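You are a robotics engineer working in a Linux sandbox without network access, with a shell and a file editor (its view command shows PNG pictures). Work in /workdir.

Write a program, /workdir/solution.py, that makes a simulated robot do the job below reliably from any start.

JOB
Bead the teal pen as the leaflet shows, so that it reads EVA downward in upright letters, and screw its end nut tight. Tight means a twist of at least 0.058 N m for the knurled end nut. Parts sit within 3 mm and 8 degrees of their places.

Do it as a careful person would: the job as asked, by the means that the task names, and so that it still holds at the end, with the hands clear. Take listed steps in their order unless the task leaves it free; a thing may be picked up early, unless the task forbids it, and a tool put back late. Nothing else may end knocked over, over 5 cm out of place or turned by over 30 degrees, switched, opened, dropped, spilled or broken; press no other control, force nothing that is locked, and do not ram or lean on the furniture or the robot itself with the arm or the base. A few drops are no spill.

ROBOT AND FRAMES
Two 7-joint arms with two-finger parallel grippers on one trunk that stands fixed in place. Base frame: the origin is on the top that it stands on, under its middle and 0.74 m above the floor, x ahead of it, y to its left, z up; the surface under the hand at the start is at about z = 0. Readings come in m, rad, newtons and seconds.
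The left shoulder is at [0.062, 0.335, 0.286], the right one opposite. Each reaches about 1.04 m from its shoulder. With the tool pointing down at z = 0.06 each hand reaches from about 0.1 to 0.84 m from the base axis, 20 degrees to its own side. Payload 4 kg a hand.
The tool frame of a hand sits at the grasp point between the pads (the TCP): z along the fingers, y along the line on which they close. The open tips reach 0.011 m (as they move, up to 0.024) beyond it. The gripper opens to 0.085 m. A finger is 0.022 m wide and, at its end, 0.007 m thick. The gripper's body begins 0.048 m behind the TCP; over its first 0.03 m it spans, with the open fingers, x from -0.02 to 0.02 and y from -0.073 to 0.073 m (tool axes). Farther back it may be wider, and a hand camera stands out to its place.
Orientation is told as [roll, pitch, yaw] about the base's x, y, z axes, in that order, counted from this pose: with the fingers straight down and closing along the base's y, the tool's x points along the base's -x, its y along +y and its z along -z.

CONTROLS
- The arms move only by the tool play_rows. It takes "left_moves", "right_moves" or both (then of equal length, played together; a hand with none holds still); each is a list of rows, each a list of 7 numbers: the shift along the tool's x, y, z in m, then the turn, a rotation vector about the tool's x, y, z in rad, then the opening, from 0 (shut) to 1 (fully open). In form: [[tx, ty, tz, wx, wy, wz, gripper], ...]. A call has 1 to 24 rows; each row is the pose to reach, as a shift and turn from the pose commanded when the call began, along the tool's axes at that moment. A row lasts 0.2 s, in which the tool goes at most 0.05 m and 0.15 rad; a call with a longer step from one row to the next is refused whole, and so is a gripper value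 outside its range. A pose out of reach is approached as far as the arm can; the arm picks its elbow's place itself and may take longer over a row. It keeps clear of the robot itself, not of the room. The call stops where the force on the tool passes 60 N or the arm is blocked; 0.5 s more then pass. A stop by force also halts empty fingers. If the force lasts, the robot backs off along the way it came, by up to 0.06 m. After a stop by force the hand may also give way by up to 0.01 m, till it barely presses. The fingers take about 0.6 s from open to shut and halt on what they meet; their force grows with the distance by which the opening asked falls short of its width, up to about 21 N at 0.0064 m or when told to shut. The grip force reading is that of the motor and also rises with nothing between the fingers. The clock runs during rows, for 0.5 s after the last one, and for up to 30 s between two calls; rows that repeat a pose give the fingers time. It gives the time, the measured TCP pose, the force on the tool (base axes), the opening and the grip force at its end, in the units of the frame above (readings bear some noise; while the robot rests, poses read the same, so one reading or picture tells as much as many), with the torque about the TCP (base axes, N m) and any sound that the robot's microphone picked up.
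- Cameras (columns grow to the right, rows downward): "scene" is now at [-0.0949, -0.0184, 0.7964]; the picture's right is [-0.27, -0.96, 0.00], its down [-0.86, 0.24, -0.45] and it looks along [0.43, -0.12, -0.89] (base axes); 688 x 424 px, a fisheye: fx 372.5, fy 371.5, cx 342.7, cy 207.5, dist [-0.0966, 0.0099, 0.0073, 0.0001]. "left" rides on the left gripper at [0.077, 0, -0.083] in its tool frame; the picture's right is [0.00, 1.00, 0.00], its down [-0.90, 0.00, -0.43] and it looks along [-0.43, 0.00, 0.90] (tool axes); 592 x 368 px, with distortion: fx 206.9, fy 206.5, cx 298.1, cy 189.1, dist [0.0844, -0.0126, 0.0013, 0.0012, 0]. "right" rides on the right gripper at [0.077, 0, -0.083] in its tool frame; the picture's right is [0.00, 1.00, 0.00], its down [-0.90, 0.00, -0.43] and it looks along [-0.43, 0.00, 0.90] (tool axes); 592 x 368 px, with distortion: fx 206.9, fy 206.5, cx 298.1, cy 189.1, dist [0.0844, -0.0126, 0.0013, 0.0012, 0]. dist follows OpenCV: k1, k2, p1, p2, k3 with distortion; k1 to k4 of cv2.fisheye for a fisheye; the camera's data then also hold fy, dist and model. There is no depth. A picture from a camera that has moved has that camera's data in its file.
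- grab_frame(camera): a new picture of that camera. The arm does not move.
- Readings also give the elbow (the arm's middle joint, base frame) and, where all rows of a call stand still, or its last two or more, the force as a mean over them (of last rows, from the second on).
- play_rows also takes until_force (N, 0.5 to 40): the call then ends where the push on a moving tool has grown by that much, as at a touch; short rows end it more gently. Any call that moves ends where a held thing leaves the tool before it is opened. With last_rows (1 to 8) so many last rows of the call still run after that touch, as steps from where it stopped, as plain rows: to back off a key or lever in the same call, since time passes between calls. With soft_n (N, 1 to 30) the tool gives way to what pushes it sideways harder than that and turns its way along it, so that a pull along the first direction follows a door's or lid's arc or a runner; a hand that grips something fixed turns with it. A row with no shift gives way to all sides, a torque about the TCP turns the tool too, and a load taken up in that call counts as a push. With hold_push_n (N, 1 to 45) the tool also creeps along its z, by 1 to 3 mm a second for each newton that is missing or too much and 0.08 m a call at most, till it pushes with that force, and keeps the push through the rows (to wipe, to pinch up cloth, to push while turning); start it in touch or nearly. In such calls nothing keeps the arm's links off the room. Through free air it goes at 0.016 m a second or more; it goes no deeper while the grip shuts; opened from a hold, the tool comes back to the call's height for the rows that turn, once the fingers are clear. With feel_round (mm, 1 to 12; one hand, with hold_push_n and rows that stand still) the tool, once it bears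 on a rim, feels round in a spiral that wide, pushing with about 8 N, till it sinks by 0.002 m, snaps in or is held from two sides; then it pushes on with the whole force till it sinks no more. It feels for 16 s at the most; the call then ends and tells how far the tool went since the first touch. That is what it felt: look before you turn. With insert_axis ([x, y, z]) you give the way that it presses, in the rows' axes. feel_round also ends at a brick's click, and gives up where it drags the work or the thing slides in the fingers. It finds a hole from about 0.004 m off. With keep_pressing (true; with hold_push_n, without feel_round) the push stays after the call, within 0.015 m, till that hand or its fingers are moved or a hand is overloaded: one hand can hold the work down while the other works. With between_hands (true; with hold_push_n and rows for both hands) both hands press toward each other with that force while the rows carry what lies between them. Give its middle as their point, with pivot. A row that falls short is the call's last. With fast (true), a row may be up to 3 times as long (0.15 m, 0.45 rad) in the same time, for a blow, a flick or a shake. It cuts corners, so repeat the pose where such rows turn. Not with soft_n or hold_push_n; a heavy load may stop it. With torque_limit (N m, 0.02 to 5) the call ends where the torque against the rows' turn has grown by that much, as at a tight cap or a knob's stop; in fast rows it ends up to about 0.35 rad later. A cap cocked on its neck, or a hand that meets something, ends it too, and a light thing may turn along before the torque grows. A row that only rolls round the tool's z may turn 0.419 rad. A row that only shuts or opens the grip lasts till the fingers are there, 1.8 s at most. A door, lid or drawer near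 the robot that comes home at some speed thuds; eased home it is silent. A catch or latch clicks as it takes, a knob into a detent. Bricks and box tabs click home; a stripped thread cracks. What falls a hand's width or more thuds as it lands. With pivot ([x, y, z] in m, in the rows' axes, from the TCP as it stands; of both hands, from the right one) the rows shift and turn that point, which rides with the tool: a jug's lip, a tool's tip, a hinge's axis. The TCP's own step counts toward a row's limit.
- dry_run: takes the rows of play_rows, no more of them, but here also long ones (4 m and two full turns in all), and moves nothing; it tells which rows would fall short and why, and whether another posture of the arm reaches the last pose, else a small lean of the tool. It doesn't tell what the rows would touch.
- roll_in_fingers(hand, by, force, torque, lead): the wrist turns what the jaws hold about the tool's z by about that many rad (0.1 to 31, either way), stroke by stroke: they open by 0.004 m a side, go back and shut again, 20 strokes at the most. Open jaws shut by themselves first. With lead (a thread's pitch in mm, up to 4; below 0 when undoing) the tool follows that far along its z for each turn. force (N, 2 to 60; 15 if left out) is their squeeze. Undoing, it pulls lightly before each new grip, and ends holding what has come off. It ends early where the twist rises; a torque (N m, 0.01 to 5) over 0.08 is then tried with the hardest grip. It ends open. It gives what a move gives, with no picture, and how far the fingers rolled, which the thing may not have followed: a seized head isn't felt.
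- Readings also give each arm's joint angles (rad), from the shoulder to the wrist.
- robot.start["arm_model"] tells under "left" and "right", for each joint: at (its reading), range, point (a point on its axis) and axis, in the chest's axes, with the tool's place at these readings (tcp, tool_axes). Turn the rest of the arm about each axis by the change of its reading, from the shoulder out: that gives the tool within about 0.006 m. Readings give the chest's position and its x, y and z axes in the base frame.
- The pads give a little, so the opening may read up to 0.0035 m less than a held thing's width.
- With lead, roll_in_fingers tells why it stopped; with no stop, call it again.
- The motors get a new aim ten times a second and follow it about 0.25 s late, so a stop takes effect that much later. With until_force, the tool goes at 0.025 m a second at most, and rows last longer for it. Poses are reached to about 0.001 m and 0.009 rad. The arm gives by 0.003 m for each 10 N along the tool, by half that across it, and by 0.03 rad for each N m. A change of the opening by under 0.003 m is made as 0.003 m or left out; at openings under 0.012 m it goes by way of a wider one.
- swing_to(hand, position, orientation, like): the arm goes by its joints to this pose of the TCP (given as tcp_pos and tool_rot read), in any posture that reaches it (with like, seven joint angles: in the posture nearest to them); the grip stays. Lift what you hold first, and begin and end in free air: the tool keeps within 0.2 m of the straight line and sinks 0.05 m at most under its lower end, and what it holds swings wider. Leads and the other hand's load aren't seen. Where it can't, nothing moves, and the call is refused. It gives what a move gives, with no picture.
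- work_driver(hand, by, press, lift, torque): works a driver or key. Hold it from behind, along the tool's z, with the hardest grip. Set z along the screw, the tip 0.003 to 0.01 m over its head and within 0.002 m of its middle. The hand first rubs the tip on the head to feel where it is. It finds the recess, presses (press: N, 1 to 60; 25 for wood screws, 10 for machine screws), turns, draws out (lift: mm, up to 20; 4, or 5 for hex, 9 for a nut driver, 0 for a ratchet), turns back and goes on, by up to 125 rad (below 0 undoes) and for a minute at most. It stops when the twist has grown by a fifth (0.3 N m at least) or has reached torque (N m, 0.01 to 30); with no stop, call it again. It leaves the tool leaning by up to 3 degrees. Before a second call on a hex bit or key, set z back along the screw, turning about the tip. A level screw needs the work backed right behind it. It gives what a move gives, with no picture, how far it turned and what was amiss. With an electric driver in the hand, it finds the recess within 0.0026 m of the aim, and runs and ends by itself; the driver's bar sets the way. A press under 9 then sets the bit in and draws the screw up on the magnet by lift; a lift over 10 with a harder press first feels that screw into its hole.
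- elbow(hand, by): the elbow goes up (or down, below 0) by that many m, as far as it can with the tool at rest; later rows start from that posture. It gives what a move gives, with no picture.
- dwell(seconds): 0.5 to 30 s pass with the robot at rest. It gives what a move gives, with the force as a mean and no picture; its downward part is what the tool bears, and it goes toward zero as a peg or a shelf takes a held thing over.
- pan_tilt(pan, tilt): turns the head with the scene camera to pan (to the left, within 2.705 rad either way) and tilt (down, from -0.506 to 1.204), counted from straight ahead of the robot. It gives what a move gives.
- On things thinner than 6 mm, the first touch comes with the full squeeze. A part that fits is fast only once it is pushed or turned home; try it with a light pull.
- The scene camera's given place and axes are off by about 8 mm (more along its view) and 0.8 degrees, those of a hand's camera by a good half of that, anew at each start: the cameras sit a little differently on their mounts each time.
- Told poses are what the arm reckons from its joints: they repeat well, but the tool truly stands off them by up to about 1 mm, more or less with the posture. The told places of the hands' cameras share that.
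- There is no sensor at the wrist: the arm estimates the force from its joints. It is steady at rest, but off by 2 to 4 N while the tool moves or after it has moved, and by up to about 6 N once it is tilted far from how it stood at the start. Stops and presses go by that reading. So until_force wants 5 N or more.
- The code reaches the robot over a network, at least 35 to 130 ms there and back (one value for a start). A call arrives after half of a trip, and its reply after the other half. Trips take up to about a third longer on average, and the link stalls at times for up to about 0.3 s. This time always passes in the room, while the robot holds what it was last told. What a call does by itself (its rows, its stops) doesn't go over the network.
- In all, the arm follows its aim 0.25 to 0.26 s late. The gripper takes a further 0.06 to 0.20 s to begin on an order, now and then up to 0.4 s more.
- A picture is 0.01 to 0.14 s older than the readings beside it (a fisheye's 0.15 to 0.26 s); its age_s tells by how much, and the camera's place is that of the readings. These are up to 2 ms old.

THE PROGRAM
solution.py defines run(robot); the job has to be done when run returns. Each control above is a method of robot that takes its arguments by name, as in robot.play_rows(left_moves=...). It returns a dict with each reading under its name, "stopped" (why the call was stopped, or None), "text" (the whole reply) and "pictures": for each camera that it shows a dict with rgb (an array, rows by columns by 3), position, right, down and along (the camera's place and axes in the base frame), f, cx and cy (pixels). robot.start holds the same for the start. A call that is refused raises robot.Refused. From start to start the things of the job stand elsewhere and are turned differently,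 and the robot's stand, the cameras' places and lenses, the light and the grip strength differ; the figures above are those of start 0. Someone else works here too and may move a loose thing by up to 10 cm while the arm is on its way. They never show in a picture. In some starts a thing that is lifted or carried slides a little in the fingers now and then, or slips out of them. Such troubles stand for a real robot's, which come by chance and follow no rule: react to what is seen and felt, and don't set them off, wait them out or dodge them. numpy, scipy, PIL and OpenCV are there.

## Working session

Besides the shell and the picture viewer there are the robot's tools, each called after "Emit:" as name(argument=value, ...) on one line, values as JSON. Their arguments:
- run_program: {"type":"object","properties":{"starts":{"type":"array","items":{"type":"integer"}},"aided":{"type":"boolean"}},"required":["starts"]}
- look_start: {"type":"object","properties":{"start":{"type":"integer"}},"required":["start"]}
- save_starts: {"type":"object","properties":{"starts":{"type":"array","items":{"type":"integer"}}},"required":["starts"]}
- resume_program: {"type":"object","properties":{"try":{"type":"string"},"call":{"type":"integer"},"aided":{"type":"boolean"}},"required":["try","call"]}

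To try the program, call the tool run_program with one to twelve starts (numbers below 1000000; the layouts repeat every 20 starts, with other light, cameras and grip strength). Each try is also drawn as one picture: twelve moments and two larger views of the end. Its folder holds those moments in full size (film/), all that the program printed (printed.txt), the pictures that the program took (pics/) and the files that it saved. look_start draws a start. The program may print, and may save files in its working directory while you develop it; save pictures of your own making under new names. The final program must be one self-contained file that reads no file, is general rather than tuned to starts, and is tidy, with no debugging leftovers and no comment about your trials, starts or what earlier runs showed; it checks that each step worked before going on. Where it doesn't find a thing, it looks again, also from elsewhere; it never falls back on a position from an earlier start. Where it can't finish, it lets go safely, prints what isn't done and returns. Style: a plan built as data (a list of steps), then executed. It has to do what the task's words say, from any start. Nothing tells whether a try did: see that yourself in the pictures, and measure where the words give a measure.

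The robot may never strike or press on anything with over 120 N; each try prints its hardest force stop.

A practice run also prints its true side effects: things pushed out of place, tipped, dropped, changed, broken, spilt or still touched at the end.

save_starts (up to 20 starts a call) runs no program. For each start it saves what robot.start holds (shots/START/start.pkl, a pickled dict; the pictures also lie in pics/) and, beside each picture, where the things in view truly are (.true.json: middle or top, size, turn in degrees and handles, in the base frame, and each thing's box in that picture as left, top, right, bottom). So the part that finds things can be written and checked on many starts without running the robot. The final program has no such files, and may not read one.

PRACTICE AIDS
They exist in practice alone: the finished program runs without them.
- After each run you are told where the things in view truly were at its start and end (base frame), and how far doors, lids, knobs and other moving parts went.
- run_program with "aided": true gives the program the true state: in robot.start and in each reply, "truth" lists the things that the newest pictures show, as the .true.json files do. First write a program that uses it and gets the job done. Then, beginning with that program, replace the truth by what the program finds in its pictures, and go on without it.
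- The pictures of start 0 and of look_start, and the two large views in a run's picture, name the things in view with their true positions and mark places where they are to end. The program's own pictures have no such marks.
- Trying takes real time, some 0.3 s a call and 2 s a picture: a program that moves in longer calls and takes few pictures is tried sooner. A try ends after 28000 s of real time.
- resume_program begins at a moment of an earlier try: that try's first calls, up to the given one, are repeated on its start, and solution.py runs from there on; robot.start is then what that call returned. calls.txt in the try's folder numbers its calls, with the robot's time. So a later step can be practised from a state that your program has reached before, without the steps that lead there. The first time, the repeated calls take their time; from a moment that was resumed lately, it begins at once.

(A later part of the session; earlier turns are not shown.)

```bash
cd /workdir; cat src/d_read.py src/e_arm.py
```

```text
# ------------------------------------------------- telling which way is up

LEANS = 0.45


def lies(axes):
    return lean_of(axes) > LEANS


def ink(strokes, u, v, width):
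    """How dark these strokes (in mm) make the points u, v of a face."""
    points = np.stack([u, v], -1) * 1000
    gaps = []
    for start, end in np.reshape(strokes, (-1, 2, 2)):
        along = np.clip((points - start) @ (end - start) / (np.sum((end - start) ** 2) + 1e-9), 0, 1)
        gaps.append(np.linalg.norm(points - start - along[..., None] * (end - start), axis=-1))
    return np.exp(-(np.min(gaps, 0) / width) ** 2)


def likeness(darkness, pattern, u, v):
    """Correlation of a face with a pattern, apart from smooth shading."""
    seen = np.isfinite(darkness)
    if seen.mean() < 0.7:
        return 0.0
    shading = np.column_stack([term[seen] for term in (u ** 0, u, v)])
    a, b = (x[seen] - shading @ np.linalg.lstsq(shading, x[seen], rcond=None)[0] for x in (darkness, pattern))
    return a @ b / (np.linalg.norm(a) * np.linalg.norm(b) + 1e-9)


def read_cube(view, fit, letter, hidden):
    """The fit, turned so that its z is the letter's up."""
    u, v = np.meshgrid(*[np.linspace(-0.005, 0.005, 21)] * 2)
    darkness = np.where(hidden, np.nan, -np.log(view.rgb.max(2) + 10)).astype(np.float32)
    heading = yaw_of(fit.axes)
    poses = [leaning(heading + k * QUARTER, lean) for k, lean in
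             [(0, 0), (0, np.pi), (0, QUARTER), (1, QUARTER), (2, QUARTER), (3, QUARTER)]]
    scores = np.zeros(len(poses))
    for normal in np.vstack([poses[0].T, -poses[0].T]):
        facing = normal @ unit(view.place - fit.centre)
        if facing < 0.3:
            continue
        for i, axes in enumerate(poses):
            holed = abs(axes[:, 2] @ normal) > 0.5
            up = axes[:, 1 if holed else 2]
            face = fit.centre + CUBE.half * normal + u[..., None] * np.cross(up, normal) + v[..., None] * up
            seen = view.sample(face, darkness)
            strokes, width = ((0, 0, 0, 0), 2.0) if holed else (LETTERS[letter], 1.1)
            scores[i] += facing * max(likeness(seen, ink(strokes, u + du, v + dv, width), u, v)
                                      for du, dv in product((-0.0005, 0, 0.0005), repeat=2))
    log('letter', scores)  #D
    return fit._replace(axes=poses[scores.argmax()])


def find_hole(view, centre, expected, hidden):
    """The axes whose z runs through the bead's hole, and how much its darker half stands out."""
    brightness = np.where(hidden, np.nan, np.log(view.rgb.max(2) + 10)).astype(np.float32)
    poses = np.array([leaning(heading, lean) for lean in np.radians(np.arange(0, 121, 4))
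                      for heading in np.linspace(0, 2 * np.pi, int(90 * np.sin(lean)) + 1, endpoint=False)])
    poses = poses[poses[:, :, 2] @ unit(view.place - centre) > 0.35]
    probes = np.vstack([ring(0.0005, BEAD.half, 4), ring(0.0013, BEAD.half, 8), ring(0.0033, BEAD.half, 12)])
    inside, around = np.hsplit(view.sample(centre + probes @ poses.transpose(0, 2, 1), brightness), 2)
    contrast = np.sort(around, 1)[:, :3].mean(1) - np.sort(inside, 1)[:, :6].mean(1)
    contrast[np.isnan(inside + around).any(1)] = 0
    best = np.argmax(contrast * (1 + 0.7 * (np.abs(poses[:, :, 2] @ expected) > 0.94)))
    log('hole', contrast[best], 'upright', contrast[poses[:, 2, 2] > 0.98].max(initial=0))  #D
    return poses[best], contrast[best]


def read_bead(view, fit, before, hidden):
    """The upright fit if the hole shows on top, else that of the bead on its side."""
    expected = before.axes[:, 2]
    axes, contrast = find_hole(view, fit.centre, expected, hidden)
    if not lies(axes) and contrast > 0.2:
        return fit
    centre = view.on_plane(view.project(fit.centre), (floor_under(fit.centre) + BEAD.width / 2) * UP)
    axes, contrast = find_hole(view, centre, expected, hidden)
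    if contrast < 0.16 or not lies(axes):
        # No hole shows: an earlier reading holds unless this view is low and faces it; then seek farther round.
        sight_line = unit(view.place - centre)
        holds = lies(before.axes) and abs(expected[:2] @ sight_line[:2]) < 0.65
        axes = before.axes if holds else leaning(heading_of(sight_line) + 1.15, QUARTER)
    return Fit(centre, axes, fit.score)


def read_nut(view, fit, before):
    """The upright fit or that of the nut on its side. End on, it looks upright, so then an earlier reading holds."""
    sight_line = heading_of(view.place - fit.centre)
    poses = [leaning(heading, QUARTER) for heading in np.radians(np.arange(0, 360, 10))
             if abs(wrap(heading - sight_line, np.pi)) > 0.6
             or lies(before.axes) and abs(wrap(heading - yaw_of(before.axes))) < 0.3]
    lying = fit_shape(view, NUT, at_height(fit.centre, floor_under(fit.centre) + NUT.width / 2), 0.004, poses)
    log('nut', fit.score, lying.score)  #D
    return lying if lying.score + 0.11 * lies(before.axes) > fit.score else fit


def fit_resting(view, part, before, hidden):
    """Fit a loose part, any way up, near an earlier fit; the z of the new fit is the part's up."""
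    hidden = hidden & (floor_under(before.centre) == FELT_Z)
    fit = fit_upright(view, part.shape, before.centre, 0.006)
    if part.shape is CUBE:
        return read_cube(view, fit, part.letter, hidden)
    return read_bead(view, fit, before, hidden) if part.shape is BEAD else read_nut(view, fit, before)


def turned_by(shape, before, after):
    """The small turn about the vertical between two fits of a part; None if they lie in different ways."""
    lean = lean_of(after.axes)
    if abs(lean - lean_of(before.axes)) > LEANS:
        return None
    change = yaw_of(after.axes) - yaw_of(before.axes)
    if np.sin(lean) < 0.1:
        return wrap(change, QUARTER) if shape is CUBE else 0.0
    return wrap(change) if abs(wrap(change)) < LEANS else None


# ---------------------------------------------------------------------- arms

FINGERS_DOWN = np.diag([-1.0, 1.0, -1.0])
CARRY_Z, CLOSE = 0.225, 0.035
UPPER_ARM, FOREARM = 0.421, 0.314
NEAREST, FOLDED, FARTHEST = 0.26, 0.32, 0.71


def hand_axes(yaw, tilt=0.0):
    """Tool axes; a positive tilt, about the closing line, raises the camera."""
    return about_z(yaw) @ turn([0, tilt, 0]) @ FINGERS_DOWN


def between(start, end, step, turn_step):
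    """Evenly spaced poses (x, y, z, yaw, tilt) after the first one, up to the second."""
    change = np.subtract(end, start)
    count = np.ceil(max(np.linalg.norm(change[:3]) / step, np.linalg.norm(change[3:]) / turn_step, 1))
    return np.linspace(start, end, int(count) + 1)[1:]


class Arm:
    """One arm. Rows count from the commanded pose, so that is tracked as `aim` and `aim_axes`."""

    def __init__(self, robot, side):
        self.robot, self.side = robot, side
        self.reply = robot.start
        self.opening = FULL_OPENING
        self.mount = np.zeros(6)
        self.shoulder = np.add(robot.start['chest position'], robot.start['arm_model'][side]['point'][1])
        self.yaw = 0.0
        self.follow(0.0, 1.0)

    def read(self, key):
        return np.array(self.reply[f'{self.side}_{key}'], float)

    @property
    def place(self):
        return self.read('tcp_pos')

    @property
    def axes(self):
        return Rotation.from_euler('xyz', self.read('tool_rot')).as_matrix() @ FINGERS_DOWN

    @property
    def width(self):
        return float(self.read('grip_width'))

    def follow(self, turned, share):
        """Draw the tracked aim toward the readings by this share; `turned` tells yaw's whole turns."""
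        if share == 1:
            self.aim, self.aim_axes = self.place, self.axes
        else:
            self.aim = self.aim + share * (self.place - self.aim)
            self.aim_axes = self.aim_axes @ turn(share * turn_vector(self.aim_axes.T @ self.axes))
        x, y, z = self.aim_axes.T
        self.yaw += turned + wrap(np.arctan2(-y[0], y[1]) - self.yaw - turned)
        self.tilt = np.arctan2(x[2], -z[2])

    def moves(self, rows):
        return {f'{self.side}_moves': [[*map(float, row), min(self.opening / FULL_OPENING, 1.0)] for row in rows]}

    def play(self, rows, turned=0.0, share=0.25, **guards):
        """Play rows of shift and turn at the present opening; gives why they were stopped, if so."""
        self.reply = self.robot.play_rows(**self.moves(rows), **guards)
        self.aim = self.aim + self.aim_axes @ rows[-1][:3]
        self.aim_axes = self.aim_axes @ turn(rows[-1][3:])
        stopped = self.reply['stopped'] and self.reply['stopped'].split(';')[0].split(': ')[-1]
        yielded = stopped or guards.keys() & {'hold_push_n', 'soft_n'}
        self.follow(turned / 2, 1 if yielded or np.linalg.norm(self.aim - self.place) > 0.004 else share)
        return stopped

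    def rows(self, poses):
        """Rows through these poses; a turn that passes half a circle keeps its sense."""
        turns = [np.zeros(3)]
        for pose in poses:
            short = turn_vector(self.aim_axes.T @ hand_axes(*pose[3:]))
            turns.append(short if np.linalg.norm(short - turns[-1]) < np.pi else short - 2 * np.pi * unit(short))
        return np.hstack([(poses[:, :3] - self.aim) @ self.aim_axes, turns[1:]])

    def travel(self, place, yaw=None, tilt=None, step=0.04, **options):
        """Go straight to a pose; gives why the arm was stopped on the way, if so."""
        yaw, tilt = self.yaw if yaw is None else yaw, self.tilt if tilt is None else tilt
        for _ in range(4):
            poses = between([*self.aim, self.yaw, self.tilt], [*place, yaw, tilt], step, 0.135)
            part = np.array_split(poses, np.ceil(len(poses) / 22))[0]
            stopped = self.play(self.rows(part), part[-1][3] - self.yaw, **options)
            if stopped or len(part) == len(poses):
                break
        off = np.linalg.norm(turn_vector(self.axes.T @ hand_axes(yaw, tilt)))
        if not stopped and (np.linalg.norm(self.place - place) > 0.008 or off > 0.08):
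            raise Setback(f'the {self.side} arm fell short of a pose')
        return stopped

    def move(self, *pose, **options):
        """Travel through free air."""
        stopped = self.travel(*pose, **options)
        if stopped:
            raise Setback(f'the {self.side} arm was stopped: {stopped}')

    def touch(self, place, step=0.004):
        """Go slowly toward a place; True if something was met on the way."""
        return bool(self.travel(place, step=step, share=0, until_force=7))

    def swing(self, place, yaw, tilt, posture):
        """Go to a pose by the joints, in the posture nearest to the given one."""
        orientation = Rotation.from_matrix(hand_axes(yaw, tilt) @ FINGERS_DOWN).as_euler('xyz')
        self.reply = self.robot.swing_to(hand=self.side, position=list(map(float, place)),
                                         orientation=orientation.tolist(), like=posture)
        self.yaw = yaw
        self.follow(0.0, 1)
        if np.linalg.norm(self.place - place) > 0.01:
            raise Setback(f'the {self.side} arm did not get into its posture')

    def wrist(self, place, yaw, tilt):
        """From the shoulder to the wrist."""
        return place - WRIST * hand_axes(yaw, tilt)[:, 2] - self.shoulder

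    def above(self, place, yaw, tilt, z=CARRY_Z):
        """The point at height z over a place, shifted to where the arm is neither folded nor too short."""
        wrist = self.wrist(at_height(place, z), yaw, tilt)
        out = np.hypot(*wrist[:2])
        shift = np.clip(out, FOLDED, np.sqrt(FARTHEST ** 2 - wrist[2] ** 2)) - out
        return at_height(place, z) + shift * unit(at_height(wrist, 0))

    def way_down(self, place, yaw, tilt):
        """The poses on the way to a place: over the pen with the fingers down, then leaning, close by and there."""
        leans = [0.0, tilt] if tilt else [0.0]
        return np.array([[*self.above(place, yaw, lean), yaw, lean] for lean in leans]
                        + [[*point, yaw, tilt] for point in (place + CLOSE * UP, place)])

    def in_range(self, place, yaw, tilt):
        return all(NEAREST < np.linalg.norm(self.wrist(p, yaw, tilt)) < FARTHEST for p in (place, place + CLOSE * UP))

    def strain(self, place, yaw, tilt):
        """How far the wrist is from a comfortable bend, with the elbow up."""
        wrist = self.wrist(place, yaw, tilt)
        length, out = np.linalg.norm(wrist), unit(wrist)
        cos = (length ** 2 + FOREARM ** 2 - UPPER_ARM ** 2) / (2 * length * FOREARM)
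        forearm = cos * out - np.sqrt(1 - cos ** 2) * unit(UP - out[2] * out)
        return max(abs(np.arccos(forearm @ hand_axes(yaw, tilt)[:, 2]) - 1.25) - 0.5, 0)

    def reaches(self, way):
        """Whether the robot finds this whole way within its reach."""
        corners = [[*self.aim, self.yaw, self.tilt], *way]
        rows = self.rows(np.vstack([between(a, b, 0.12, 0.6) for a, b in zip(corners, corners[1:])]))
        text = self.robot.dry_run(**self.moves(rows))['text']
        if not text.startswith('every'): log('dry', way[-1], text[22:150])  #D
        return text.startswith('every row is in reach')

    def rise(self, z=CARRY_Z, step=0.04):
        """Go up to this height and point the fingers down."""
        start = self.aim
        if start[2] < z - 0.002:
            top = self.above(start, self.yaw, self.tilt, z)
            if apart(top, start) > 0.001:
                self.move(at_height(start, min(start[2] + CLOSE, z)), step=step)
            self.move(top, step=step)
        if abs(self.tilt) > 0.05:
            self.move(self.above(start, self.yaw, 0.0, self.aim[2]), self.yaw, 0.0, step=step)

    def grip(self, opening, **options):
        self.opening = opening
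        return self.play([np.zeros(6)] * 4, share=0, **options)

    def look(self):
        picture = self.robot.grab_frame(camera=self.side)['pictures'][self.side]
        return View(picture, self.width, self.mount)
```

```bash
cd /workdir; cat src/f_grasp.py; cat src/z_dev.py; cat dev/rec.py dev/exp.py dev/sub.py
```

```text
# ------------------------------------------------------------ choosing grasps

YAW_RANGE = (-4.85, 0.1)
TIP_CLEARANCE = 0.0025
LOW_TILT, HIGH_TILT, STANDING_YAW = np.radians([-32, 43, -50])

# `shift` sets the pads off along the tool's x; a `square` grasp is fit for threading;
# `pitch` is the tilt that is added before the part is put down again.
Grasp = namedtuple('Grasp', 'yaw tilt shift opening square pitch')

# `offset` and `axis` are the part's middle and its up in the tool frame.
Held = namedtuple('Held', 'name offset axis grasp')
Option = namedtuple('Option', 'cost place grasp')


def grasp_place(centre, grasp):
    """The TCP that puts the pads round this point with their tips just clear of the floor."""
    axes = hand_axes(grasp.yaw, grasp.tilt)
    middle = centre + grasp.shift * axes[:, 0]
    tip_z = floor_under(centre) + TIP_CLEARANCE + 0.009 * abs(np.sin(grasp.tilt))
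    return middle + ((middle[2] - tip_z) / np.cos(grasp.tilt) - TIP) * axes[:, 2]


class Room:
    """What the hand has to keep clear of: the pen, the other parts, the other arm's shoulder, trunk and leaflet."""

    def __init__(self, board, others, shoulder):
        self.board, self.others = board, others
        wall = np.vstack([np.linspace(a * BLOCK_HALF, b * BLOCK_HALF, 14) for a, b in
                          [((1, 1, 0), (1, -1, 0)), ((1, -1, 0), (-1, -1, 0)),
                           ((-1, -1, 0), (-1, 1, 0)), ((-1, 1, 0), (1, 1, 0))]])
        balls = [(*board.to_base(p + z * UP), 0) for p in wall for z in FELT_Z + BLOCK.half * np.array([0.4, 1.2, 2])]
        for z in np.arange(ROD_TOP, 0.05, -0.004):
            loaded = z < board.stack_top and board.stack_top > COLLAR_TOP
            radius = 0.011 if loaded else COLLAR_RADIUS if z < COLLAR_TOP else ROD_RADIUS
            balls.append((*at_height(board.centre, z), radius + 0.003))
        balls += [(*at_height(place, FELT_Z + CUBE.half), 0.011) for place in others]
        balls += [(*shoulder + z * UP, 0.09) for z in np.arange(-0.2, 0.21, 0.05)]
        self.balls = np.array(balls)
        self.hands = {}

    def clearance(self, place, grasp):
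        if grasp.opening not in self.hands:
            solids = hand_solids(grasp.opening)
            self.hands[grasp.opening] = np.vstack(solids), [ConvexHull(s).equations for s in solids]
        corners, pieces = self.hands[grasp.opening]
        axes = hand_axes(grasp.yaw, grasp.tilt)
        balls = (self.balls[:, :3] - place) @ axes
        gaps = [((balls @ faces[:, :3].T + faces[:, 3]).max(1) - self.balls[:, 3]).min() for faces in pieces]
        corners = place + corners @ axes.T
        x, _, z = self.board.to_local(corners).T
        leaflet = 0.9 * (FELT_HALF[0] + 0.012 + 0.48 * z - x).min()
        trunk = np.hypot(*corners[:, :2].T).min() - 0.11
        # The elbow swings out beyond a leaning wrist, and nothing is known of the room beside the board.
        side = self.board.to_local(place - WRIST * axes[:, 2])[1] + FELT_HALF[1] + 0.01 - 0.16 * abs(np.sin(grasp.tilt))
        return min(*gaps, leaflet, trunk, side)


def awkwardness(arm, room, place, grasp, margin=0.008):
    """The cost of a pose for its want of room and its strain on the arm; infinite if it cannot be taken."""
    if not (YAW_RANGE[0] < grasp.yaw < YAW_RANGE[1] and arm.in_range(place, grasp.yaw, grasp.tilt)):
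        return np.inf
    gap = room.clearance(place, grasp)
    return 23 * max(1 - gap / margin, 0) ** 2 + 5 * arm.strain(place, grasp.yaw, grasp.tilt) if gap > 0.0015 else np.inf


def standing_grasps(shape, axes):
    """Grasps after which a pitch of the hand turns a fallen part so far that it settles upright, or half way."""
    heading, lean = yaw_of(axes), lean_of(axes)
    if lean > 3 * QUARTER / 2:
        ends = [(heading + k * QUARTER, QUARTER) for k in range(4)]
    elif shape is BEAD:
        ends = [(heading, lean), (heading + np.pi, np.pi - lean)]
    else:
        ends = [(heading, lean)]
    # A lying nut is so low that only the pads' lower corners get round it.
    shift = -0.004 if shape is NUT else 0.0
    return [Grasp(wrap(toward - np.pi - np.mean(YAW_RANGE)) + np.mean(YAW_RANGE), LOW_TILT, shift,
                  round(shape.width + 0.018, 3), False, min(pitch, HIGH_TILT - LOW_TILT))
            for toward, pitch in ends if pitch < QUARTER + 0.15]


def rate_grasps(arm, room, shape, fit):
    """The ways to take a part, best first: square from above if there is room, else leaning or askew."""
    upright = not lies(fit.axes)
    period = QUARTER if shape is CUBE else np.pi if shape is NUT and not upright else 0
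    standing = [] if upright else standing_grasps(shape, fit.axes)
    rated = [(abs(grasp.yaw - STANDING_YAW) - 12, grasp) for grasp in standing]
    first = yaw_of(fit.axes) % np.radians(15) if period else 0.0
    for yaw in np.arange(first - 2 * np.pi, YAW_RANGE[1], np.radians(15)):
        askew = abs(wrap(yaw - yaw_of(fit.axes), period)) if period else 0.0
        width = shape.width + 0.005 * np.sin(2 * askew)
        for tilt, shift, slack in product((0, 0.2, -0.2, 0.4, -0.4, 0.6), (0, 0.005, -0.005), (0.018, 0.009)):
            square = upright and askew < 0.01 and not tilt and not shift
            cost = ((slack < 0.01) + 0.4 * abs(yaw + 0.5) + 6 * (not square)
                    + 4 * abs(tilt) + 160 * abs(shift) + 6 * askew)
            rated.append((cost, Grasp(yaw, tilt, shift, round(width + slack, 3), square, 0.0)))
    places = [grasp_place(fit.centre, grasp) for _, grasp in rated]
    return ranked((cost + awkwardness(arm, room, place, grasp), place, grasp)
                  for (cost, grasp), place in zip(rated, places))


def rate_releases(arm, room, held):
    """The ways to put a held part on a free spot, best first; a fallen one is laid ready to be stood up."""
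    board, shape, tilt = room.board, PARTS[held.name].shape, held.grasp.tilt + held.grasp.pitch
    rated = []
    for x, y in product(np.arange(-0.06, 0.061, 0.03), np.arange(-0.24, 0.241, 0.03)):
        spot = board.to_base([x, y, 0])
        free = min([apart(spot, other) for other in room.others], default=1)
        if apart(spot, board.centre) < 0.11 or free < 0.035 or not 0.32 < apart(spot, arm.shoulder) < 0.58:
            continue
        for yaw in np.arange(YAW_RANGE[0] + 0.14, YAW_RANGE[1], np.radians(15)):
            grasp, axes = held.grasp._replace(yaw=yaw, tilt=tilt), hand_axes(yaw, tilt)
            axis = axes @ held.axis
            spot[2] = FELT_Z + shape.half * abs(axis[2]) + shape.width / 2 * np.hypot(*axis[:2])
            place = spot - axes @ held.offset
            place[2] = max(place[2], FELT_Z + 0.0015 + TIP * np.cos(tilt) + 0.011 * abs(np.sin(tilt)))
            cost = (awkwardness(arm, room, place, grasp, 0.016) + 3 * apart(place, arm.aim) + 60 * max(0.07 - free, 0)
                    + 0.1 * abs(yaw - arm.yaw) + 2 * bool(grasp.pitch) * abs(yaw - STANDING_YAW))
            if axis[2] < 0.7 and not grasp.pitch:
                cost += min(awkwardness(arm, room, grasp_place(spot, then), then, 0.024)
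                            + 3 * abs(then.yaw - STANDING_YAW) for then in standing_grasps(shape, settled(axis)))
            rated.append((cost, place, grasp))
    return ranked(rated)


def ranked(options):
    return sorted((Option(*option) for option in options if option[0] < np.inf), key=lambda option: option.cost)


# ---- development wrapper
import pickle, traceback, time
_LOG = open('log.txt', 'w'); _REC = []; _STATE = {'n': 0, 't': 0, 'pic': -1}
def _fmt(a):
    if isinstance(a, (float, np.floating)): return f'{a:.4g}'
    if isinstance(a, (np.ndarray, list)) and len(a) and isinstance(a[0], (float, np.floating)): return '[' + ' '.join(f'{x:.4g}' if abs(x) < 1 and abs(a[0]) < 1 and max(map(abs, a)) < 0.7 else f'{x:.2f}' for x in np.round(a, 4)) + ']'
    return str(a)
def log(*a):
    print(f"c{_STATE['n']} p{_STATE['pic']} t{_STATE['t']:.0f}", *map(_fmt, a), file=_LOG, flush=True)
class _Robot:
    def __init__(s, robot): s._r = robot; s.start = robot.start; s.Refused = robot.Refused
    def __getattr__(s, k):
        f = getattr(s._r, k)
        def call(**kw):
            _STATE['n'] += 1
            if _STATE['n'] > 1500: raise RuntimeError('budget')
            r = f(**kw)
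            _STATE['t'] = r.get('time', _STATE['t'])
            if k == 'grab_frame': _STATE['pic'] += 1
            _REC.append((k, kw, r))
            if k not in ('grab_frame', 'dry_run'):
                extra = [x for x in r['text'].split('\n') if not x.startswith(('left_', 'right_', 'chest', 'head', 'time', 'left joints', 'right joints', 'stopped: the push'))]
                extra = [x[:110] for x in extra if 'changed by as much' not in x]
                if extra: log('   !', extra)
            return r
        return call
_run = run
def print(*a, _p=print, **k):
    _p(*a, **k)
    if 'file' not in k: log('>>>', *a)
def run(robot):
    t0 = time.time()
    try: _run(_Robot(robot))
    except Exception: print(traceback.format_exc()[-600:])
    finally:
        log('real', time.time() - t0)
        pickle.dump((robot.start, _REC), open('rec.pkl', 'wb'))
import sys,pickle,glob,time; sys.path.insert(0,'/workdir/dev')
for f in sorted(glob.glob('/workdir/src/[a-g]*.py')): exec(open(f).read())
from sheet import sheet
np.set_printoptions(suppress=True,linewidth=200,precision=2)
def log(*a): pass
def load(run):
    """pictures as (View, last reading, truth dict, call no)"""
    start,rec=pickle.load(open(f'/workdir/runs/{run}/rec.pkl','rb'))
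    import re
    m=re.findall(r'mount \[([^\]]*)\]',open(f'/workdir/runs/{run}/log.txt').read())
    mount=np.array(list(map(float,m[-1].split())))/1e3 if m else np.zeros(6)
    last=start; out=[]
    for i,(k,kw,r) in enumerate(rec):
        if k=='grab_frame':
            c=kw['camera']; T={t['name'].split()[0]:t for t in r.get('truth') or []}
            out.append((View(r['pictures'][c],last[c+'_grip_width'],mount if c=='right' else np.zeros(6)),last,T,i+1))
        elif 'time' in r: last=r
    return out,rec
def crop(v,p,r=24,z=6,hulls=()):
    uv=np.round(v.project(np.array(p,float)))
    im=cv2.resize(cv2.getRectSubPix(v.rgb,(2*r+1,)*2,tuple(uv)),None,fx=z,fy=z,interpolation=cv2.INTER_CUBIC).clip(0,255).astype(np.uint8)
    for h,c in zip(hulls,[(0,255,255),(255,0,0),(0,255,0),(0,0,255)]*3):
        q=(v.project(h)-uv+r+0.5)*z-0.5
        cv2.polylines(im,[cv2.convexHull(np.round(q).astype(np.int32))],True,c,1)
    return im
import sys,glob
# usage: python3 dev/exp.py snippet.py  -> solution.py = src (without run) + snippet + dev wrapper
text=''.join(open(f).read() for f in sorted(glob.glob('/workdir/src/[a-y]*.py')))
text+='\n\n'+open(sys.argv[1]).read()+open('/workdir/src/z_dev.py').read()
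open('/workdir/solution.py','w').write(text); compile(text,'s','exec')
def sub(f,a,b,n=1):
    f='/workdir/src/'+f
    s=open(f).read(); assert s.count(a)>=1,(f,a); assert n==0 or s.count(a)==n,(f,a,s.count(a)); open(f,'w').write(s.replace(a,b))
```

```bash
cd /workdir; sed -n 1,290p src/g_job.py
```

```text
# ------------------------------------------------------------------- the job

HOVER_Z = ROD_TOP + 0.002
SWING_Z = 0.36
LEFT_PARK, RIGHT_READY = np.array([0.38, 0.55, SWING_Z]), np.array([0.36, -0.1, SWING_Z])
LEFT_POSTURE = [-0.2, 1.1, -0.4, 2.0, 1.2, -1.1, 0.3]
RIGHT_POSTURE = [0.3, 0.3, -0.4, 1.5, 0.1, 1.4, 2.3]
LEFT_YAW, LEFT_TILT = QUARTER, np.radians(83)
PARK_YAW, PARK_TILT = 2.2, 1.0
BARREL_Z, BARREL_WIDTH = 0.078, 0.0115
NUT_DEPTH = 0.018
PITCH = 0.0007
TIGHT = 0.058

# Poses of the right hand that show the board: x and y from the pen, height, yaw.
SURVEY_POSES = [(0.02, 0.10, 0.23, 0.0), (0.0, -0.10, 0.23, -1.6), (-0.02, 0.0, 0.23, -3.1), (0.02, -0.10, 0.23, 0.0)]
SEARCH_POSES = [(0.02, 0.0, 0.27, 0.0), (-0.02, 0.0, 0.25, -3.1), (0.0, -0.16, 0.23, -0.4), (0.0, 0.16, 0.23, 0.1),
                (-0.08, 0.0, 0.25, 0.0)]
ROUND_POSES = [(0.0, 0.06, 0.225, 0.0), (0.0, -0.06, 0.225, 0.0), (0.0, -0.06, 0.225, -3.1), (0.0, 0.06, 0.225, -3.1)]
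BLOCK_POSES = [(0.36, -0.02, 0.28), (0.30, -0.15, 0.30), (0.30, 0.12, 0.30), (0.40, 0.0, 0.34)]

# Offsets at which to feel for the rod when the first aim lands on its end.
FEEL_ROUND = [np.zeros(3)] + list(ring(0.0016, 0, 6)[[0, 3, 1, 4, 2, 5]])


class Job:
    def __init__(self, robot):
        self.robot = robot
        self.left, self.right = Arm(robot, 'left'), Arm(robot, 'right')
        self.board = None
        self.loose = list(PARTS)
        self.parts = {}
        self.clutter = []
        self.held = None
        self.rod = None
        self.midline = 0.0
        self.slack = np.zeros(3)
        self.on_rod = False
        self.at_nut = False
        self.barrel_held = False
        self.lifted = set()

    @property
    def pace(self):
        """Length of a row; parts are carried slowly, so that one that slips does not roll far."""
        return 0.018 if self.held else 0.04

    def ready_arms(self):
        """Park the left hand on its side and give the right wrist room to turn."""
        self.left.move(LEFT_PARK)
        self.left.swing(LEFT_PARK, PARK_YAW, PARK_TILT, LEFT_POSTURE)
        self.unwind_right()

    def unwind_right(self):
        self.right.rise(SWING_Z)
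        self.right.swing(RIGHT_READY, 0.0, 0.0, RIGHT_POSTURE)

    # -- looking

    def look_from(self, x, y, z, yaw):
        right, yaw = self.right, self.board.yaw + yaw
        right.rise(step=self.pace)
        right.move(right.above(self.board.to_base([x, y, 0]), yaw, 0.0, z), yaw, 0.0, step=self.pace)
        return right.look()

    def survey(self):
        """Find the board and the parts, and learn how the right camera sits on its mount."""
        right = self.right
        right.mount = np.zeros(6)
        for place in BLOCK_POSES:
            right.move(place, 0.0, 0.0)
            views = [right.look()]
            block = find_block(views[0])
            if block:
                break
        else:
            raise Setback('the pen in its block was not found')
        self.board = Board(block.centre, wrap(yaw_of(block.axes), np.pi))
        views += [self.look_from(*pose) for pose in SURVEY_POSES]
        blocks = [fit_upright(view, BLOCK, block.centre, 0.02) for view in views]
        sightings = [('block', view, view.project(fit.centre), fit.centre[2]) for view, fit in zip(views, blocks)]
        calibrate(sightings)
        self.place_board(blocks, sightings)
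        found, _ = identify(views, self.board, self.loose, {})
        for name, group in found.items():
            fits = [(seen.view, seen.fits[PARTS[name].shape.name]) for seen in group]
            sightings += [(name, view, view.project(fit.centre), fit.centre[2]) for view, fit in fits]
        right.mount, scatter = calibrate(sightings)
        log('mount', right.mount * 1000, 'scatter', scatter * 1000, [(n[:2], len(g)) for n, g in found.items()])  #D
        if scatter > 0.0006:
            raise Setback('the pictures of the board do not agree')
        self.place_board(blocks, sightings)
        self.take_stock(views)

    def place_board(self, blocks, sightings):
        centres = [view.on_plane(pixel, z * UP) for mark, view, pixel, z in sightings if mark == 'block']
        self.board = Board(np.median(centres, 0), np.median([wrap(yaw_of(fit.axes), np.pi) for fit in blocks]))
        self.rod = at_height(self.board.centre, ROD_TOP)

    def follow_board(self, view):
        """Keep up with the board if it was moved."""
        fit = fit_upright(view, BLOCK, self.board.centre, 0.006, FELT_Z)
        log('block', fit.score, (fit.centre - self.board.centre)[:2] * 1000)  #D
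        if fit.score < 1.45:
            fit = find_block(view)
        if fit and apart(fit.centre, self.board.centre) > 0.004:
            self.board.place(fit.centre, wrap(yaw_of(fit.axes), np.pi))
            self.rod = at_height(fit.centre, ROD_TOP)

    def take_stock(self, views):
        """Note where the loose parts lie; gives the names of those that the views show."""
        found, places = identify(views, self.board, self.loose, self.parts)
        for name, group in found.items():
            fit = max((seen.fits[PARTS[name].shape.name] for seen in group), key=lambda fit: fit.score)
            before = self.parts.get(name, fit)
            still_lies = lies(before.axes) and apart(before.centre, fit.centre) < 0.012
            self.parts[name] = fit._replace(axes=before.axes) if still_lies else fit
        self.clutter = places
        log('stock', ' '.join(f'{n[:2]}{min(s.costs[n] for s in g):.0f}' for n, g in found.items()), len(places))  #D
        return found.keys()

    def others(self, name):
        """Places of all that lies on the felt besides this part."""
        places = [self.parts[other].centre for other in self.loose if other != name and other in self.parts]
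        known = places + [self.parts[name].centre]
        return places + [place for place in self.clutter if all(apart(place, other) > 0.01 for other in known)]

    def locate(self, name):
        for pose in SEARCH_POSES:
            view = self.look_from(*pose)
            self.follow_board(view)
            if name in self.take_stock([view]):
                return
        fit = find_astray([self.look_from(*pose) for pose in ROUND_POSES], self.board, PARTS[name])
        if not fit:
            raise Setback(f'the {name} was not found')
        self.parts[name] = fit

    def look_closely(self, name):
        """Fit the part again from where the hand is, and read which way up it lies."""
        part, before = PARTS[name], self.parts[name]
        view = self.right.look()
        hidden = hidden_pixels(view, self.board)
        fit = fit_resting(view, part, before, hidden)
        misfit = colour_misfit(part, *colour_of(view, part.shape, fit, hidden))
        log('close', fit.score, 'misfit', misfit, 'moved', (fit.centre - before.centre)[:2] * 1000, np.degrees([yaw_of(fit.axes), lean_of(fit.axes)]))  #D
        if fit.score < 1.6 or misfit > 22 or apart(fit.centre, before.centre) > 0.0055:
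            raise Setback(f'the {name} is no longer where it was seen')
        self.parts[name] = fit
        return view, fit

    # -- picking up and setting down

    def room(self, others):
        return Room(self.board, others, self.left.shoulder)

    def go_over(self, room, options):
        """Go to just above the best of these rated poses to which the way is free and in reach."""
        right = self.right
        right.rise(step=self.pace)
        for _, place, grasp in options[:60]:
            way = right.way_down(place, grasp.yaw, grasp.tilt)
            if all(room.clearance(p[:3], grasp) > 0.0015 for p in np.linspace(*way[-3:-1], 8)) and right.reaches(way):
                break
        else:
            raise Setback('there is no room for the hand')
        if not self.held:
            right.opening = grasp.opening
        for pose in way[:-1]:
            right.move(pose[:3], *pose[3:], step=self.pace)
        return place, grasp

    def look_across(self, name):
        """Look at a part from the side that its grasp will not show."""
        room = self.room(self.others(name))
        options = rate_grasps(self.right, room, PARTS[name].shape, self.parts[name])
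        if options and options[0].grasp.square:
            across = [option for option in options if abs(wrap(option.grasp.yaw - options[0].grasp.yaw, np.pi)) > 1.2]
            self.go_over(room, across or options)
            self.look_closely(name)

    def get_round(self, name):
        """Bring the open fingers round a part; None if a close look shows that it needs another grasp."""
        right, shape, fit = self.right, PARTS[name].shape, self.parts[name]
        room = self.room(self.others(name))
        _, grasp = self.go_over(room, rate_grasps(right, room, shape, fit))
        log('grasp', name, np.array(grasp), fit.centre)  #D
        for _ in range(3):
            _, closer = self.look_closely(name)
            turned = turned_by(shape, fit, closer)
            if turned is None:
                return None
            grasp = grasp._replace(yaw=grasp.yaw + turned)
            fit, place = closer, grasp_place(closer.centre, grasp)
            if room.clearance(place, grasp) < 0.0005:
                return None
            right.move(place + 0.02 * UP, grasp.yaw, grasp.tilt, step=0.01)
            if right.touch(place):
                raise Setback(f'the fingers met something on the way to the {name}')
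            view, closer = self.look_closely(name)
            if turned_by(shape, fit, closer) is None:
                return None
            offset = (closer.centre - view.tool_place) @ view.tool_axes
            error = offset - (fit.centre - place) @ hand_axes(grasp.yaw, grasp.tilt)
            log('at', error * 1000)  #D
            if np.abs(error).max() < 0.002:
                return Held(name, offset * [1, 0, 1], closer.axes[:, 2] @ view.tool_axes, grasp)
            right.move(place + 0.025 * UP)
        return None

    def pick(self, name):
        right, shape = self.right, PARTS[name].shape
        if self.held:
            self.set_down()
        self.locate(name)
        if shape is NUT:
            self.look_across(name)
        for _ in range(6):
            held = self.get_round(name)
            if held:
                break
        else:
            del self.parts[name]
            raise Setback(f'the fingers did not get round the {name}')
        self.lifted.add(name)
        right.grip(0.0)
        log('shut', right.width, right.read('force'))  #D
        if not shape.width - 0.004 < right.width < shape.width + 0.007:
            right.grip(held.grasp.opening)
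            raise Setback(f'the fingers missed the {name}')
        square = held.grasp.square and abs(right.width - shape.width) < 0.0013
        self.held = held._replace(grasp=held.grasp._replace(square=square))
        right.rise(step=self.pace)

    def set_down(self):
        """Put the held part on a free spot of the felt."""
        right, held = self.right, self.held
        room = self.room(self.others(held.name) + [self.parts[held.name].centre])
        place, grasp = self.go_over(room, rate_releases(right, room, held))
        log('set down', place, np.array(grasp))  #D
        right.move(place + 0.012 * UP, step=0.01)
        right.touch(place - 0.001 * UP, step=0.002)
        self.let_go()
        axes = hand_axes(grasp.yaw, grasp.tilt)
        self.parts[held.name] = Fit(place + axes @ held.offset, settled(axes @ held.axis), 0.0)
        right.rise()

    def let_go(self):
        self.right.grip(self.held.grasp.opening)
        self.held, self.on_rod = None, False

    def fetch(self, name):
        """Take a part upright and squarely; one that has fallen or lies in a tight spot is put right first."""
        for _ in range(8):
            self.pick(name)
            if self.held.grasp.square:
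                return
            self.set_down()
        raise Setback(f'the {name} could not be taken squarely')

    def held_offset(self, view):
        """Where the held part's middle is in the tool frame; it may have slid a little along the fingers."""
        name, offset = self.held[:2]
        shape = PARTS[name].shape
        if self.right.width < shape.width - 0.003:
            raise Setback(f'the {name} slipped out of the fingers')
        fit = fit_shape(view, shape._replace(holed=4 * shape.holed), view.tool_place + view.tool_axes @ offset, 0.004,
                        [view.tool_axes @ FINGERS_DOWN], normal=view.tool_axes[:, 0], free_turn=False)
        seen = (fit.centre - view.tool_place) @ view.tool_axes
        log('held', fit.score, (seen - offset) * 1000, self.right.width)  #D
        if fit.score < 1.6 + 5 * shape.holed or abs(seen[2] - offset[2]) > 0.0035:
            raise Setback(f'the {name} slid in the fingers')
        if shape.holed:
            self.midline = np.clip(seen[1], -0.001, 0.001)
        return np.array([offset[0], self.midline, seen[2]])

    # -- threading

    def measure_rod(self, side=0.06):
        """Find the rod's tip from both sides; the pen sits loosely and leans anew after each touch."""
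        board = self.board
        views = [self.look_from(0, y, CARRY_Z, 0) for y in (-side, side)]
        if not self.barrel_held:
            self.follow_board(views[1])
        bare = ROD_TOP - board.stack_top
        if bare > 0.01:
            tip, score = find_rod(views, board, self.rod, min(0.02, bare - 0.015))
        else:
```

```bash
cd /workdir; sed -n 291,560p src/g_job.py; cat /tmp/a5.py; cat /tmp/lay3.py
```

```text
            fits = [fit_upright(view, BEAD, self.rod, 0.005, board.stack_top - 2 * BEAD.half) for view in views]
            tip, score = at_height(np.mean([fit.centre for fit in fits], 0), ROD_TOP), min(fit.score for fit in fits)
        log('rod', score, (tip - board.centre)[:2] * 1000)  #D
        if score < 1.4:
            raise Setback('the rod was not found')
        self.rod = tip
        slid = self.held.offset - self.held_offset(views[1])
        self.slack = self.right.place - views[1].tool_place + views[1].tool_axes @ slid

    def hover(self, target, yaw):
        """Bring the held part's hole over a point. Small moves stick, so each aim starts from higher up."""
        right, half = self.right, PARTS[self.held.name].shape.half
        goal = at_height(target, HOVER_Z + half)
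        place = goal - hand_axes(yaw) @ self.held.offset + self.slack
        for gain in (1.0, 0.7, 0.6, 0.6):
            right.move(place + 0.012 * UP, yaw, 0.0, share=0)
            right.move(place, step=0.004, share=0)
            view = right.look()
            error = view.tool_place + view.tool_axes @ self.held_offset(view) - goal
            log('hover', error * 1000)  #D
            if np.hypot(*error[:2]) < 0.0005:
                break
            place = place - gain * error
        return right.place[2] - error[2] - HOVER_Z

    def onto_rod(self, yaw, depth):
        """Lower the held part until the rod is `depth` into it; gives the TCP's height over its foot."""
        right = self.right
        for side in (0.06, 0.045):
            self.measure_rod(side)
            for offset in FEEL_ROUND:
                height = self.hover(self.rod + offset, yaw)
                right.touch(right.aim - 0.012 * UP, step=0.002)
                sunk = ROD_TOP - (right.place[2] - height)
                log('sunk', sunk * 1000, bool(right.reply['stopped']), right.read('force'))  #D
                if sunk > depth:
                    self.on_rod = True
                    return height
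                right.move(right.aim + 0.012 * UP)
        raise Setback(f'the {self.held.name} did not go onto the rod')

    def on_pen(self, name, foot):
        """The middle of this part if it sits on the pen at about the height `foot`, else None."""
        part, z = PARTS[name], foot + PARTS[name].shape.half
        views = [self.look_from(0, y, CARRY_Z, 0) for y in (0.06, -0.06)]
        fits = [fit_upright(view, part.shape, self.rod, 0.006, foot) for view in views]
        misfit = min(colour_misfit(part, *colour_of(view, part.shape, fit, np.zeros(view.rgb.shape[:2], bool)))
                     for view, fit in zip(views, fits))
        centre = triangulate([(view.place, fit.centre) for view, fit in zip(views, fits)])
        log('on pen', name[:2], [fit.score for fit in fits], (centre - at_height(self.rod, z)) * 1000, misfit, [np.degrees(wrap(yaw_of(fit.axes), QUARTER)) for fit in fits])  #D
        there = min(fit.score for fit in fits) > 1.5 and misfit < 20 and apart(centre, self.board.centre) < 0.008
        return centre if there and abs(centre[2] - z) < 0.005 else None

    def seated(self, name):
        return self.on_pen(name, self.board.stack_top) is not None

    def thread(self, name):
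        right, board, shape = self.right, self.board, PARTS[name].shape
        if name not in self.lifted or not self.seated(name):
            self.fetch(name)
            height = self.onto_rod(board.yaw, 0.007)
            right.touch(at_height(right.aim, max(board.stack_top + height - 0.002, ROD_TOP - 0.046)), step=0.005)
            log('seat', (right.place[2] - height - board.stack_top) * 1000, bool(right.reply['stopped']), right.read('force'))  #D
            self.let_go()
            if not self.seated(name):
                raise Setback(f'the {name} is not on the pen')
        board.stack_top += 2 * shape.half
        self.loose.remove(name)

    # -- the left hand

    def left_round_pen(self, z):
        """Bring the open left fingers round the pen from the side."""
        left, board = self.left, self.board
        left.opening = 0.04
        if left.aim[2] > 0.25:
            self.right.move(board.to_base([0, -0.06, CARRY_Z]), board.yaw, 0.0, step=self.pace)
            left.swing(board.to_base([0, 0.25, 0.26]), board.yaw + LEFT_YAW, LEFT_TILT, LEFT_POSTURE)
            left.move(board.to_base([0, 0.06, z + 0.007]), step=0.025)
        log('left', left.read('joint angles'), left.read('elbow'))  #D
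        if left.touch(board.to_base([0, 0.002, z])):
            raise Setback('the left hand met something on the way to the pen')

    def hold_barrel(self):
        """Take the barrel, so that the pen cannot spin."""
        if not self.barrel_held:
            self.left_round_pen(BARREL_Z)
            self.left.grip(0.0, soft_n=3)
            log('left', self.left.place - self.board.centre, self.left.read('force'), self.left.read('wrist_torque'), self.left.width)  #D
            self.left.look()  #D
            if abs(self.left.width - BARREL_WIDTH) > 0.003:
                raise Setback('the left hand missed the barrel')
            self.barrel_held = True

    def withdraw_left(self):
        left = self.left
        if left.aim[2] < 0.25:
            left.grip(0.04)
            self.barrel_held = False
            left.move(self.board.to_base([0, 0.06, left.aim[2] + 0.007]), step=0.015)
            left.move(self.board.to_base([0, 0.25, 0.26]), step=0.025)
        if apart(left.aim, LEFT_PARK) > 0.02:
            left.move(LEFT_PARK, PARK_YAW, PARK_TILT)

    def square_letters(self):
        """Pinch the cubes two at a time, which turns their faces into line."""
        left = self.left
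        for z in COLLAR_TOP + 2 * CUBE.half * np.array([1, 2]):
            left.grip(0.04)
            self.barrel_held = False
            self.left_round_pen(z)
            left.grip(0.0, soft_n=3)
            log('square', left.width, left.place - self.board.centre, left.read('force'))  #D
            left.look()  #D
            if abs(left.width - CUBE.width) > 0.001:
                raise Setback('the cubes did not turn into line')
        self.withdraw_left()

    # -- the nut

    def roll(self, angle, step, **guards):
        """Turn the right hand about its own axis, clockwise as seen from above."""
        turns = np.linspace(0, angle, int(np.ceil(abs(angle) / step)) + 1)[1:]
        return self.right.play([np.array([0, 0, 0, 0, 0, a]) for a in turns], -angle, **guards)

    def round_nut(self):
        """Bring the open right fingers round the nut on the rod; False if it is not there."""
        right, board = self.right, self.board
        if self.at_nut:
            return True
        if self.on_pen('end nut', board.stack_top + 0.002) is None:
            return False
        self.hold_barrel()
        centre = self.on_pen('end nut', board.stack_top + 0.002)
        if centre is None:
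            return False
        place = centre + NUT_DEPTH * UP
        right.opening = NUT.width + 0.018
        right.move(at_height(place, CARRY_Z), board.yaw, 0.0)
        if right.touch(place):
            raise Setback('the fingers met something on the way to the nut')
        self.at_nut = True
        return True

    def start_nut(self):
        """Set the nut on the rod and turn it in until a light pull does not lift it off."""
        right = self.right
        if 'end nut' in self.lifted and self.round_nut():
            right.grip(0.0)
        else:
            self.fetch('end nut')
            self.hold_barrel()
            self.onto_rod(self.board.yaw, 0.0012)
            self.at_nut = True
        for _ in range(2):
            stopped = self.roll(2.4, 0.2, hold_push_n=5)
            log('turn', right.place, right.read('force'), right.read('joint angles')[6], stopped)  #D
        start = right.place
        right.travel(start + 0.006 * UP, step=0.001, share=0, until_force=10)
        rose = right.place[2] - start[2]
        log('pull', rose * 1000, right.read('force'), bool(right.reply['stopped']))  #D
        right.touch(start, step=0.001)
        if rose > 0.003 or right.width < NUT.width - 0.003:
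            raise Setback('the nut did not catch the thread')
        right.grip(NUT.width + 0.018)
        self.held, self.on_rod = None, False
        self.roll(-2.4, 0.4)
        log('free', right.place - start)  #D

    def screw(self, angle, force, torque):
        """Roll the nut in the fingers; True if its twist reached this torque."""
        right = self.right
        if not self.round_nut():
            raise Setback('the nut is not on the pen')
        right.reply = self.robot.roll_in_fingers(hand='right', by=angle, force=force, torque=torque, lead=PITCH * 1000)
        right.follow(0.0, 1)
        log('roll', right.place, right.reply['stopped'], right.reply.get('fingers rolled'), right.read('joint angles')[6])  #D
        self.left.look()  #D
        return 'rose to the torque asked' in (right.reply['stopped'] or '')

    def run_nut_down(self):
        if not any(self.screw(12, 15, 0.8 * TIGHT) for _ in range(5)):
            raise Setback('the nut does not come home')

    def tighten_nut(self):
        if not any(self.screw(0.8, 30, 1.38 * TIGHT) for _ in range(2)):
            raise Setback('the nut does not come tight')
        self.leave_nut()

    def leave_nut(self):
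        if self.at_nut:
            self.right.grip(NUT.width + 0.018)
            self.held, self.on_rod, self.at_nut = None, False, False
        self.right.rise()

    def inspect(self):
        centre = self.on_pen('end nut', self.board.stack_top)
        if centre is None or centre[2] > self.board.stack_top + NUT.half + 0.002:
            raise Setback('the nut does not sit on the focal bead')

    def clear_hands(self):
        """Let go safely: a part that is on the rod stays there, any other is put on the felt."""
        if self.held and (self.on_rod or self.right.width < 0.006):
            self.let_go()
        self.leave_nut()
        self.withdraw_left()
        if np.abs(self.right.read('joint angles') - RIGHT_POSTURE)[:5].max() > 1.7:
            self.unwind_right()
        if self.held:
            self.set_down()

    def stand_back(self):
        self.clear_hands()
        self.right.move(RIGHT_READY, 0.0, 0.0)


PLAN = [
    ('get the arms ready', Job.ready_arms, ()),
    ('find the pen and the parts', Job.survey, ()),
    ('thread the A', Job.thread, ('yellow A cube',)),
    ('thread the V', Job.thread, ('pink V cube',)),
    ('thread the E', Job.thread, ('white E cube',)),
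    ('thread the focal bead', Job.thread, ('purple bead',)),
    ('start the end nut', Job.start_nut, ()),
    ('run the nut down', Job.run_nut_down, ()),
    ('tighten the nut', Job.tighten_nut, ()),
    ('line up the letters', Job.square_letters, ()),
    ('inspect the pen', Job.inspect, ()),
    ('take the hands clear', Job.stand_back, ()),
]
TRIES = 8


def attempt(job, what, step, arguments=()):
    try:
        step(job, *arguments)
    except (Setback, job.robot.Refused) as setback:
        print(f'{what}: {setback}')
        return False
    return True


def carry_out(job, entry):
    """Try a step of the plan until it works, with the hands cleared after each setback."""
    for _ in range(TRIES):
        if attempt(job, *entry):
            return True
        for _ in range(3):
            if attempt(job, 'clear the hands', Job.clear_hands):
                break
    return False


def run(robot):
    job = Job(robot)
    for index, entry in enumerate(PLAN):
        if not carry_out(job, entry):
            print('Not done:', ', '.join(what for what, *_ in PLAN[index:]))
            return
    print('Done.')
exec(open('/workdir/dev/rec.py').read())
import re
def log(*a): print('   ',*a)
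for run,names in (('026_start96',PARTS),('025_start53',PARTS),('026_start86',['purple bead'])):
    P,rec=load(run)
    L=open(f'runs/{run}/log.txt').read()
    p=int(re.findall(r'c\d+ p(\d+) t\d+ on block',L)[0])
    views=[P[i][0] for i in range(p-3,p+1)]; T={}
    for i in range(p-3,p+1): T.update(P[i][2])
    board=Board(T['grey']['centre'],0.0)
    print(run,T['purple']['centre'])
    for n in names:
        if 'spare' in n: continue
        t=time.time(); f=find_astray(views,board,PARTS[n]); print(n,f and f.centre*1e3,round(time.time()-t,1))
    if run=='026_start86':
        ims=[crop(P[i][0],T['purple']['centre'],60,2) for i in (p-3,p-2,p-1,p,p+1)]
    else: ims0=[v.rgb.astype(np.uint8) for v in views]; sheet(ims0,f'/tmp/{run}.png',2,1,list('0123'))
sheet(ims,'/tmp/s.png',5,1,list('01234'))
def lay_down(job,name):
    r=job.right; shape=PARTS[name].shape
    global rate_grasps
    keep=rate_grasps
    def fake(arm,room,shape,fit):
        h=yaw_of(fit.axes) if shape is CUBE else 0.3
        gs=[g for k in np.arange(0,4,1 if shape is CUBE else 0.25) for g in standing_grasps(shape if shape is NUT else CUBE,leaning(h+k*QUARTER,QUARTER))]
        gs=[g._replace(opening=round(shape.width+0.018,3)) for g in gs]
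        return ranked((awkwardness(arm,room,grasp_place(fit.centre,g),g)+abs(g.yaw-STANDING_YAW),grasp_place(fit.centre,g),g) for g in gs)
    rate_grasps=fake
    try:
        job.pick(name)
    finally: rate_grasps=keep
    job.set_down()
    job.parts[name]=job.parts[name]._replace(axes=np.eye(3))
    log('LAID',name)
def on_block(job,name):
    r=job.right; shape=PARTS[name].shape
    job.fetch(name); room=job.room(job.others(name)); held=job.held
    rng=np.random.default_rng(int(abs(job.parts[name].centre[0])*1e6))
    spot=job.board.to_base([0.016*rng.choice([-1,1]),0.02*rng.choice([-1,1]),BLOCK_TOP+shape.half+0.002])
    opts=[]
    for yaw,tilt,up in product(np.arange(-4.5,0.1,0.15),(0,0.2,-0.2,0.35),(0,0.02,0.04,0.06)):
        g=held.grasp._replace(yaw=yaw,tilt=tilt,opening=round(shape.width+0.008,3)); place=spot+up*UP-hand_axes(yaw,tilt)@held.offset
        opts.append((awkwardness(r,room,place,g,0.004)+abs(tilt)*3+up*100,place,g))
    place,g=job.go_over(room,ranked(opts)); r.touch(place); job.held=held._replace(grasp=g); job.let_go(); r.rise()
    log('ON BLOCK',place,np.array(g))
def run(robot):
    job=Job(robot)
    for e in PLAN[:2]: carry_out(job,e)
    for name in ['purple bead','end nut']:
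        for _ in range(3):
            if attempt(job,'lay',lay_down,(name,)): break
            attempt(job,'clear',Job.clear_hands)
    for _ in range(2):
        if attempt(job,'block',on_block,('pink V cube',)): break
        attempt(job,'clear',Job.clear_hands)
    job.lifted=set()
    for name in ['pink V cube','end nut','purple bead']:
        log('STAND',name)
        for _ in range(3):
            ok=attempt(job,'fetch',Job.fetch,(name,))
            if ok: job.held_offset(job.right.look())
            attempt(job,'clear',Job.clear_hands)
            if ok: break
    job.look_from(*SEARCH_POSES[0])
```

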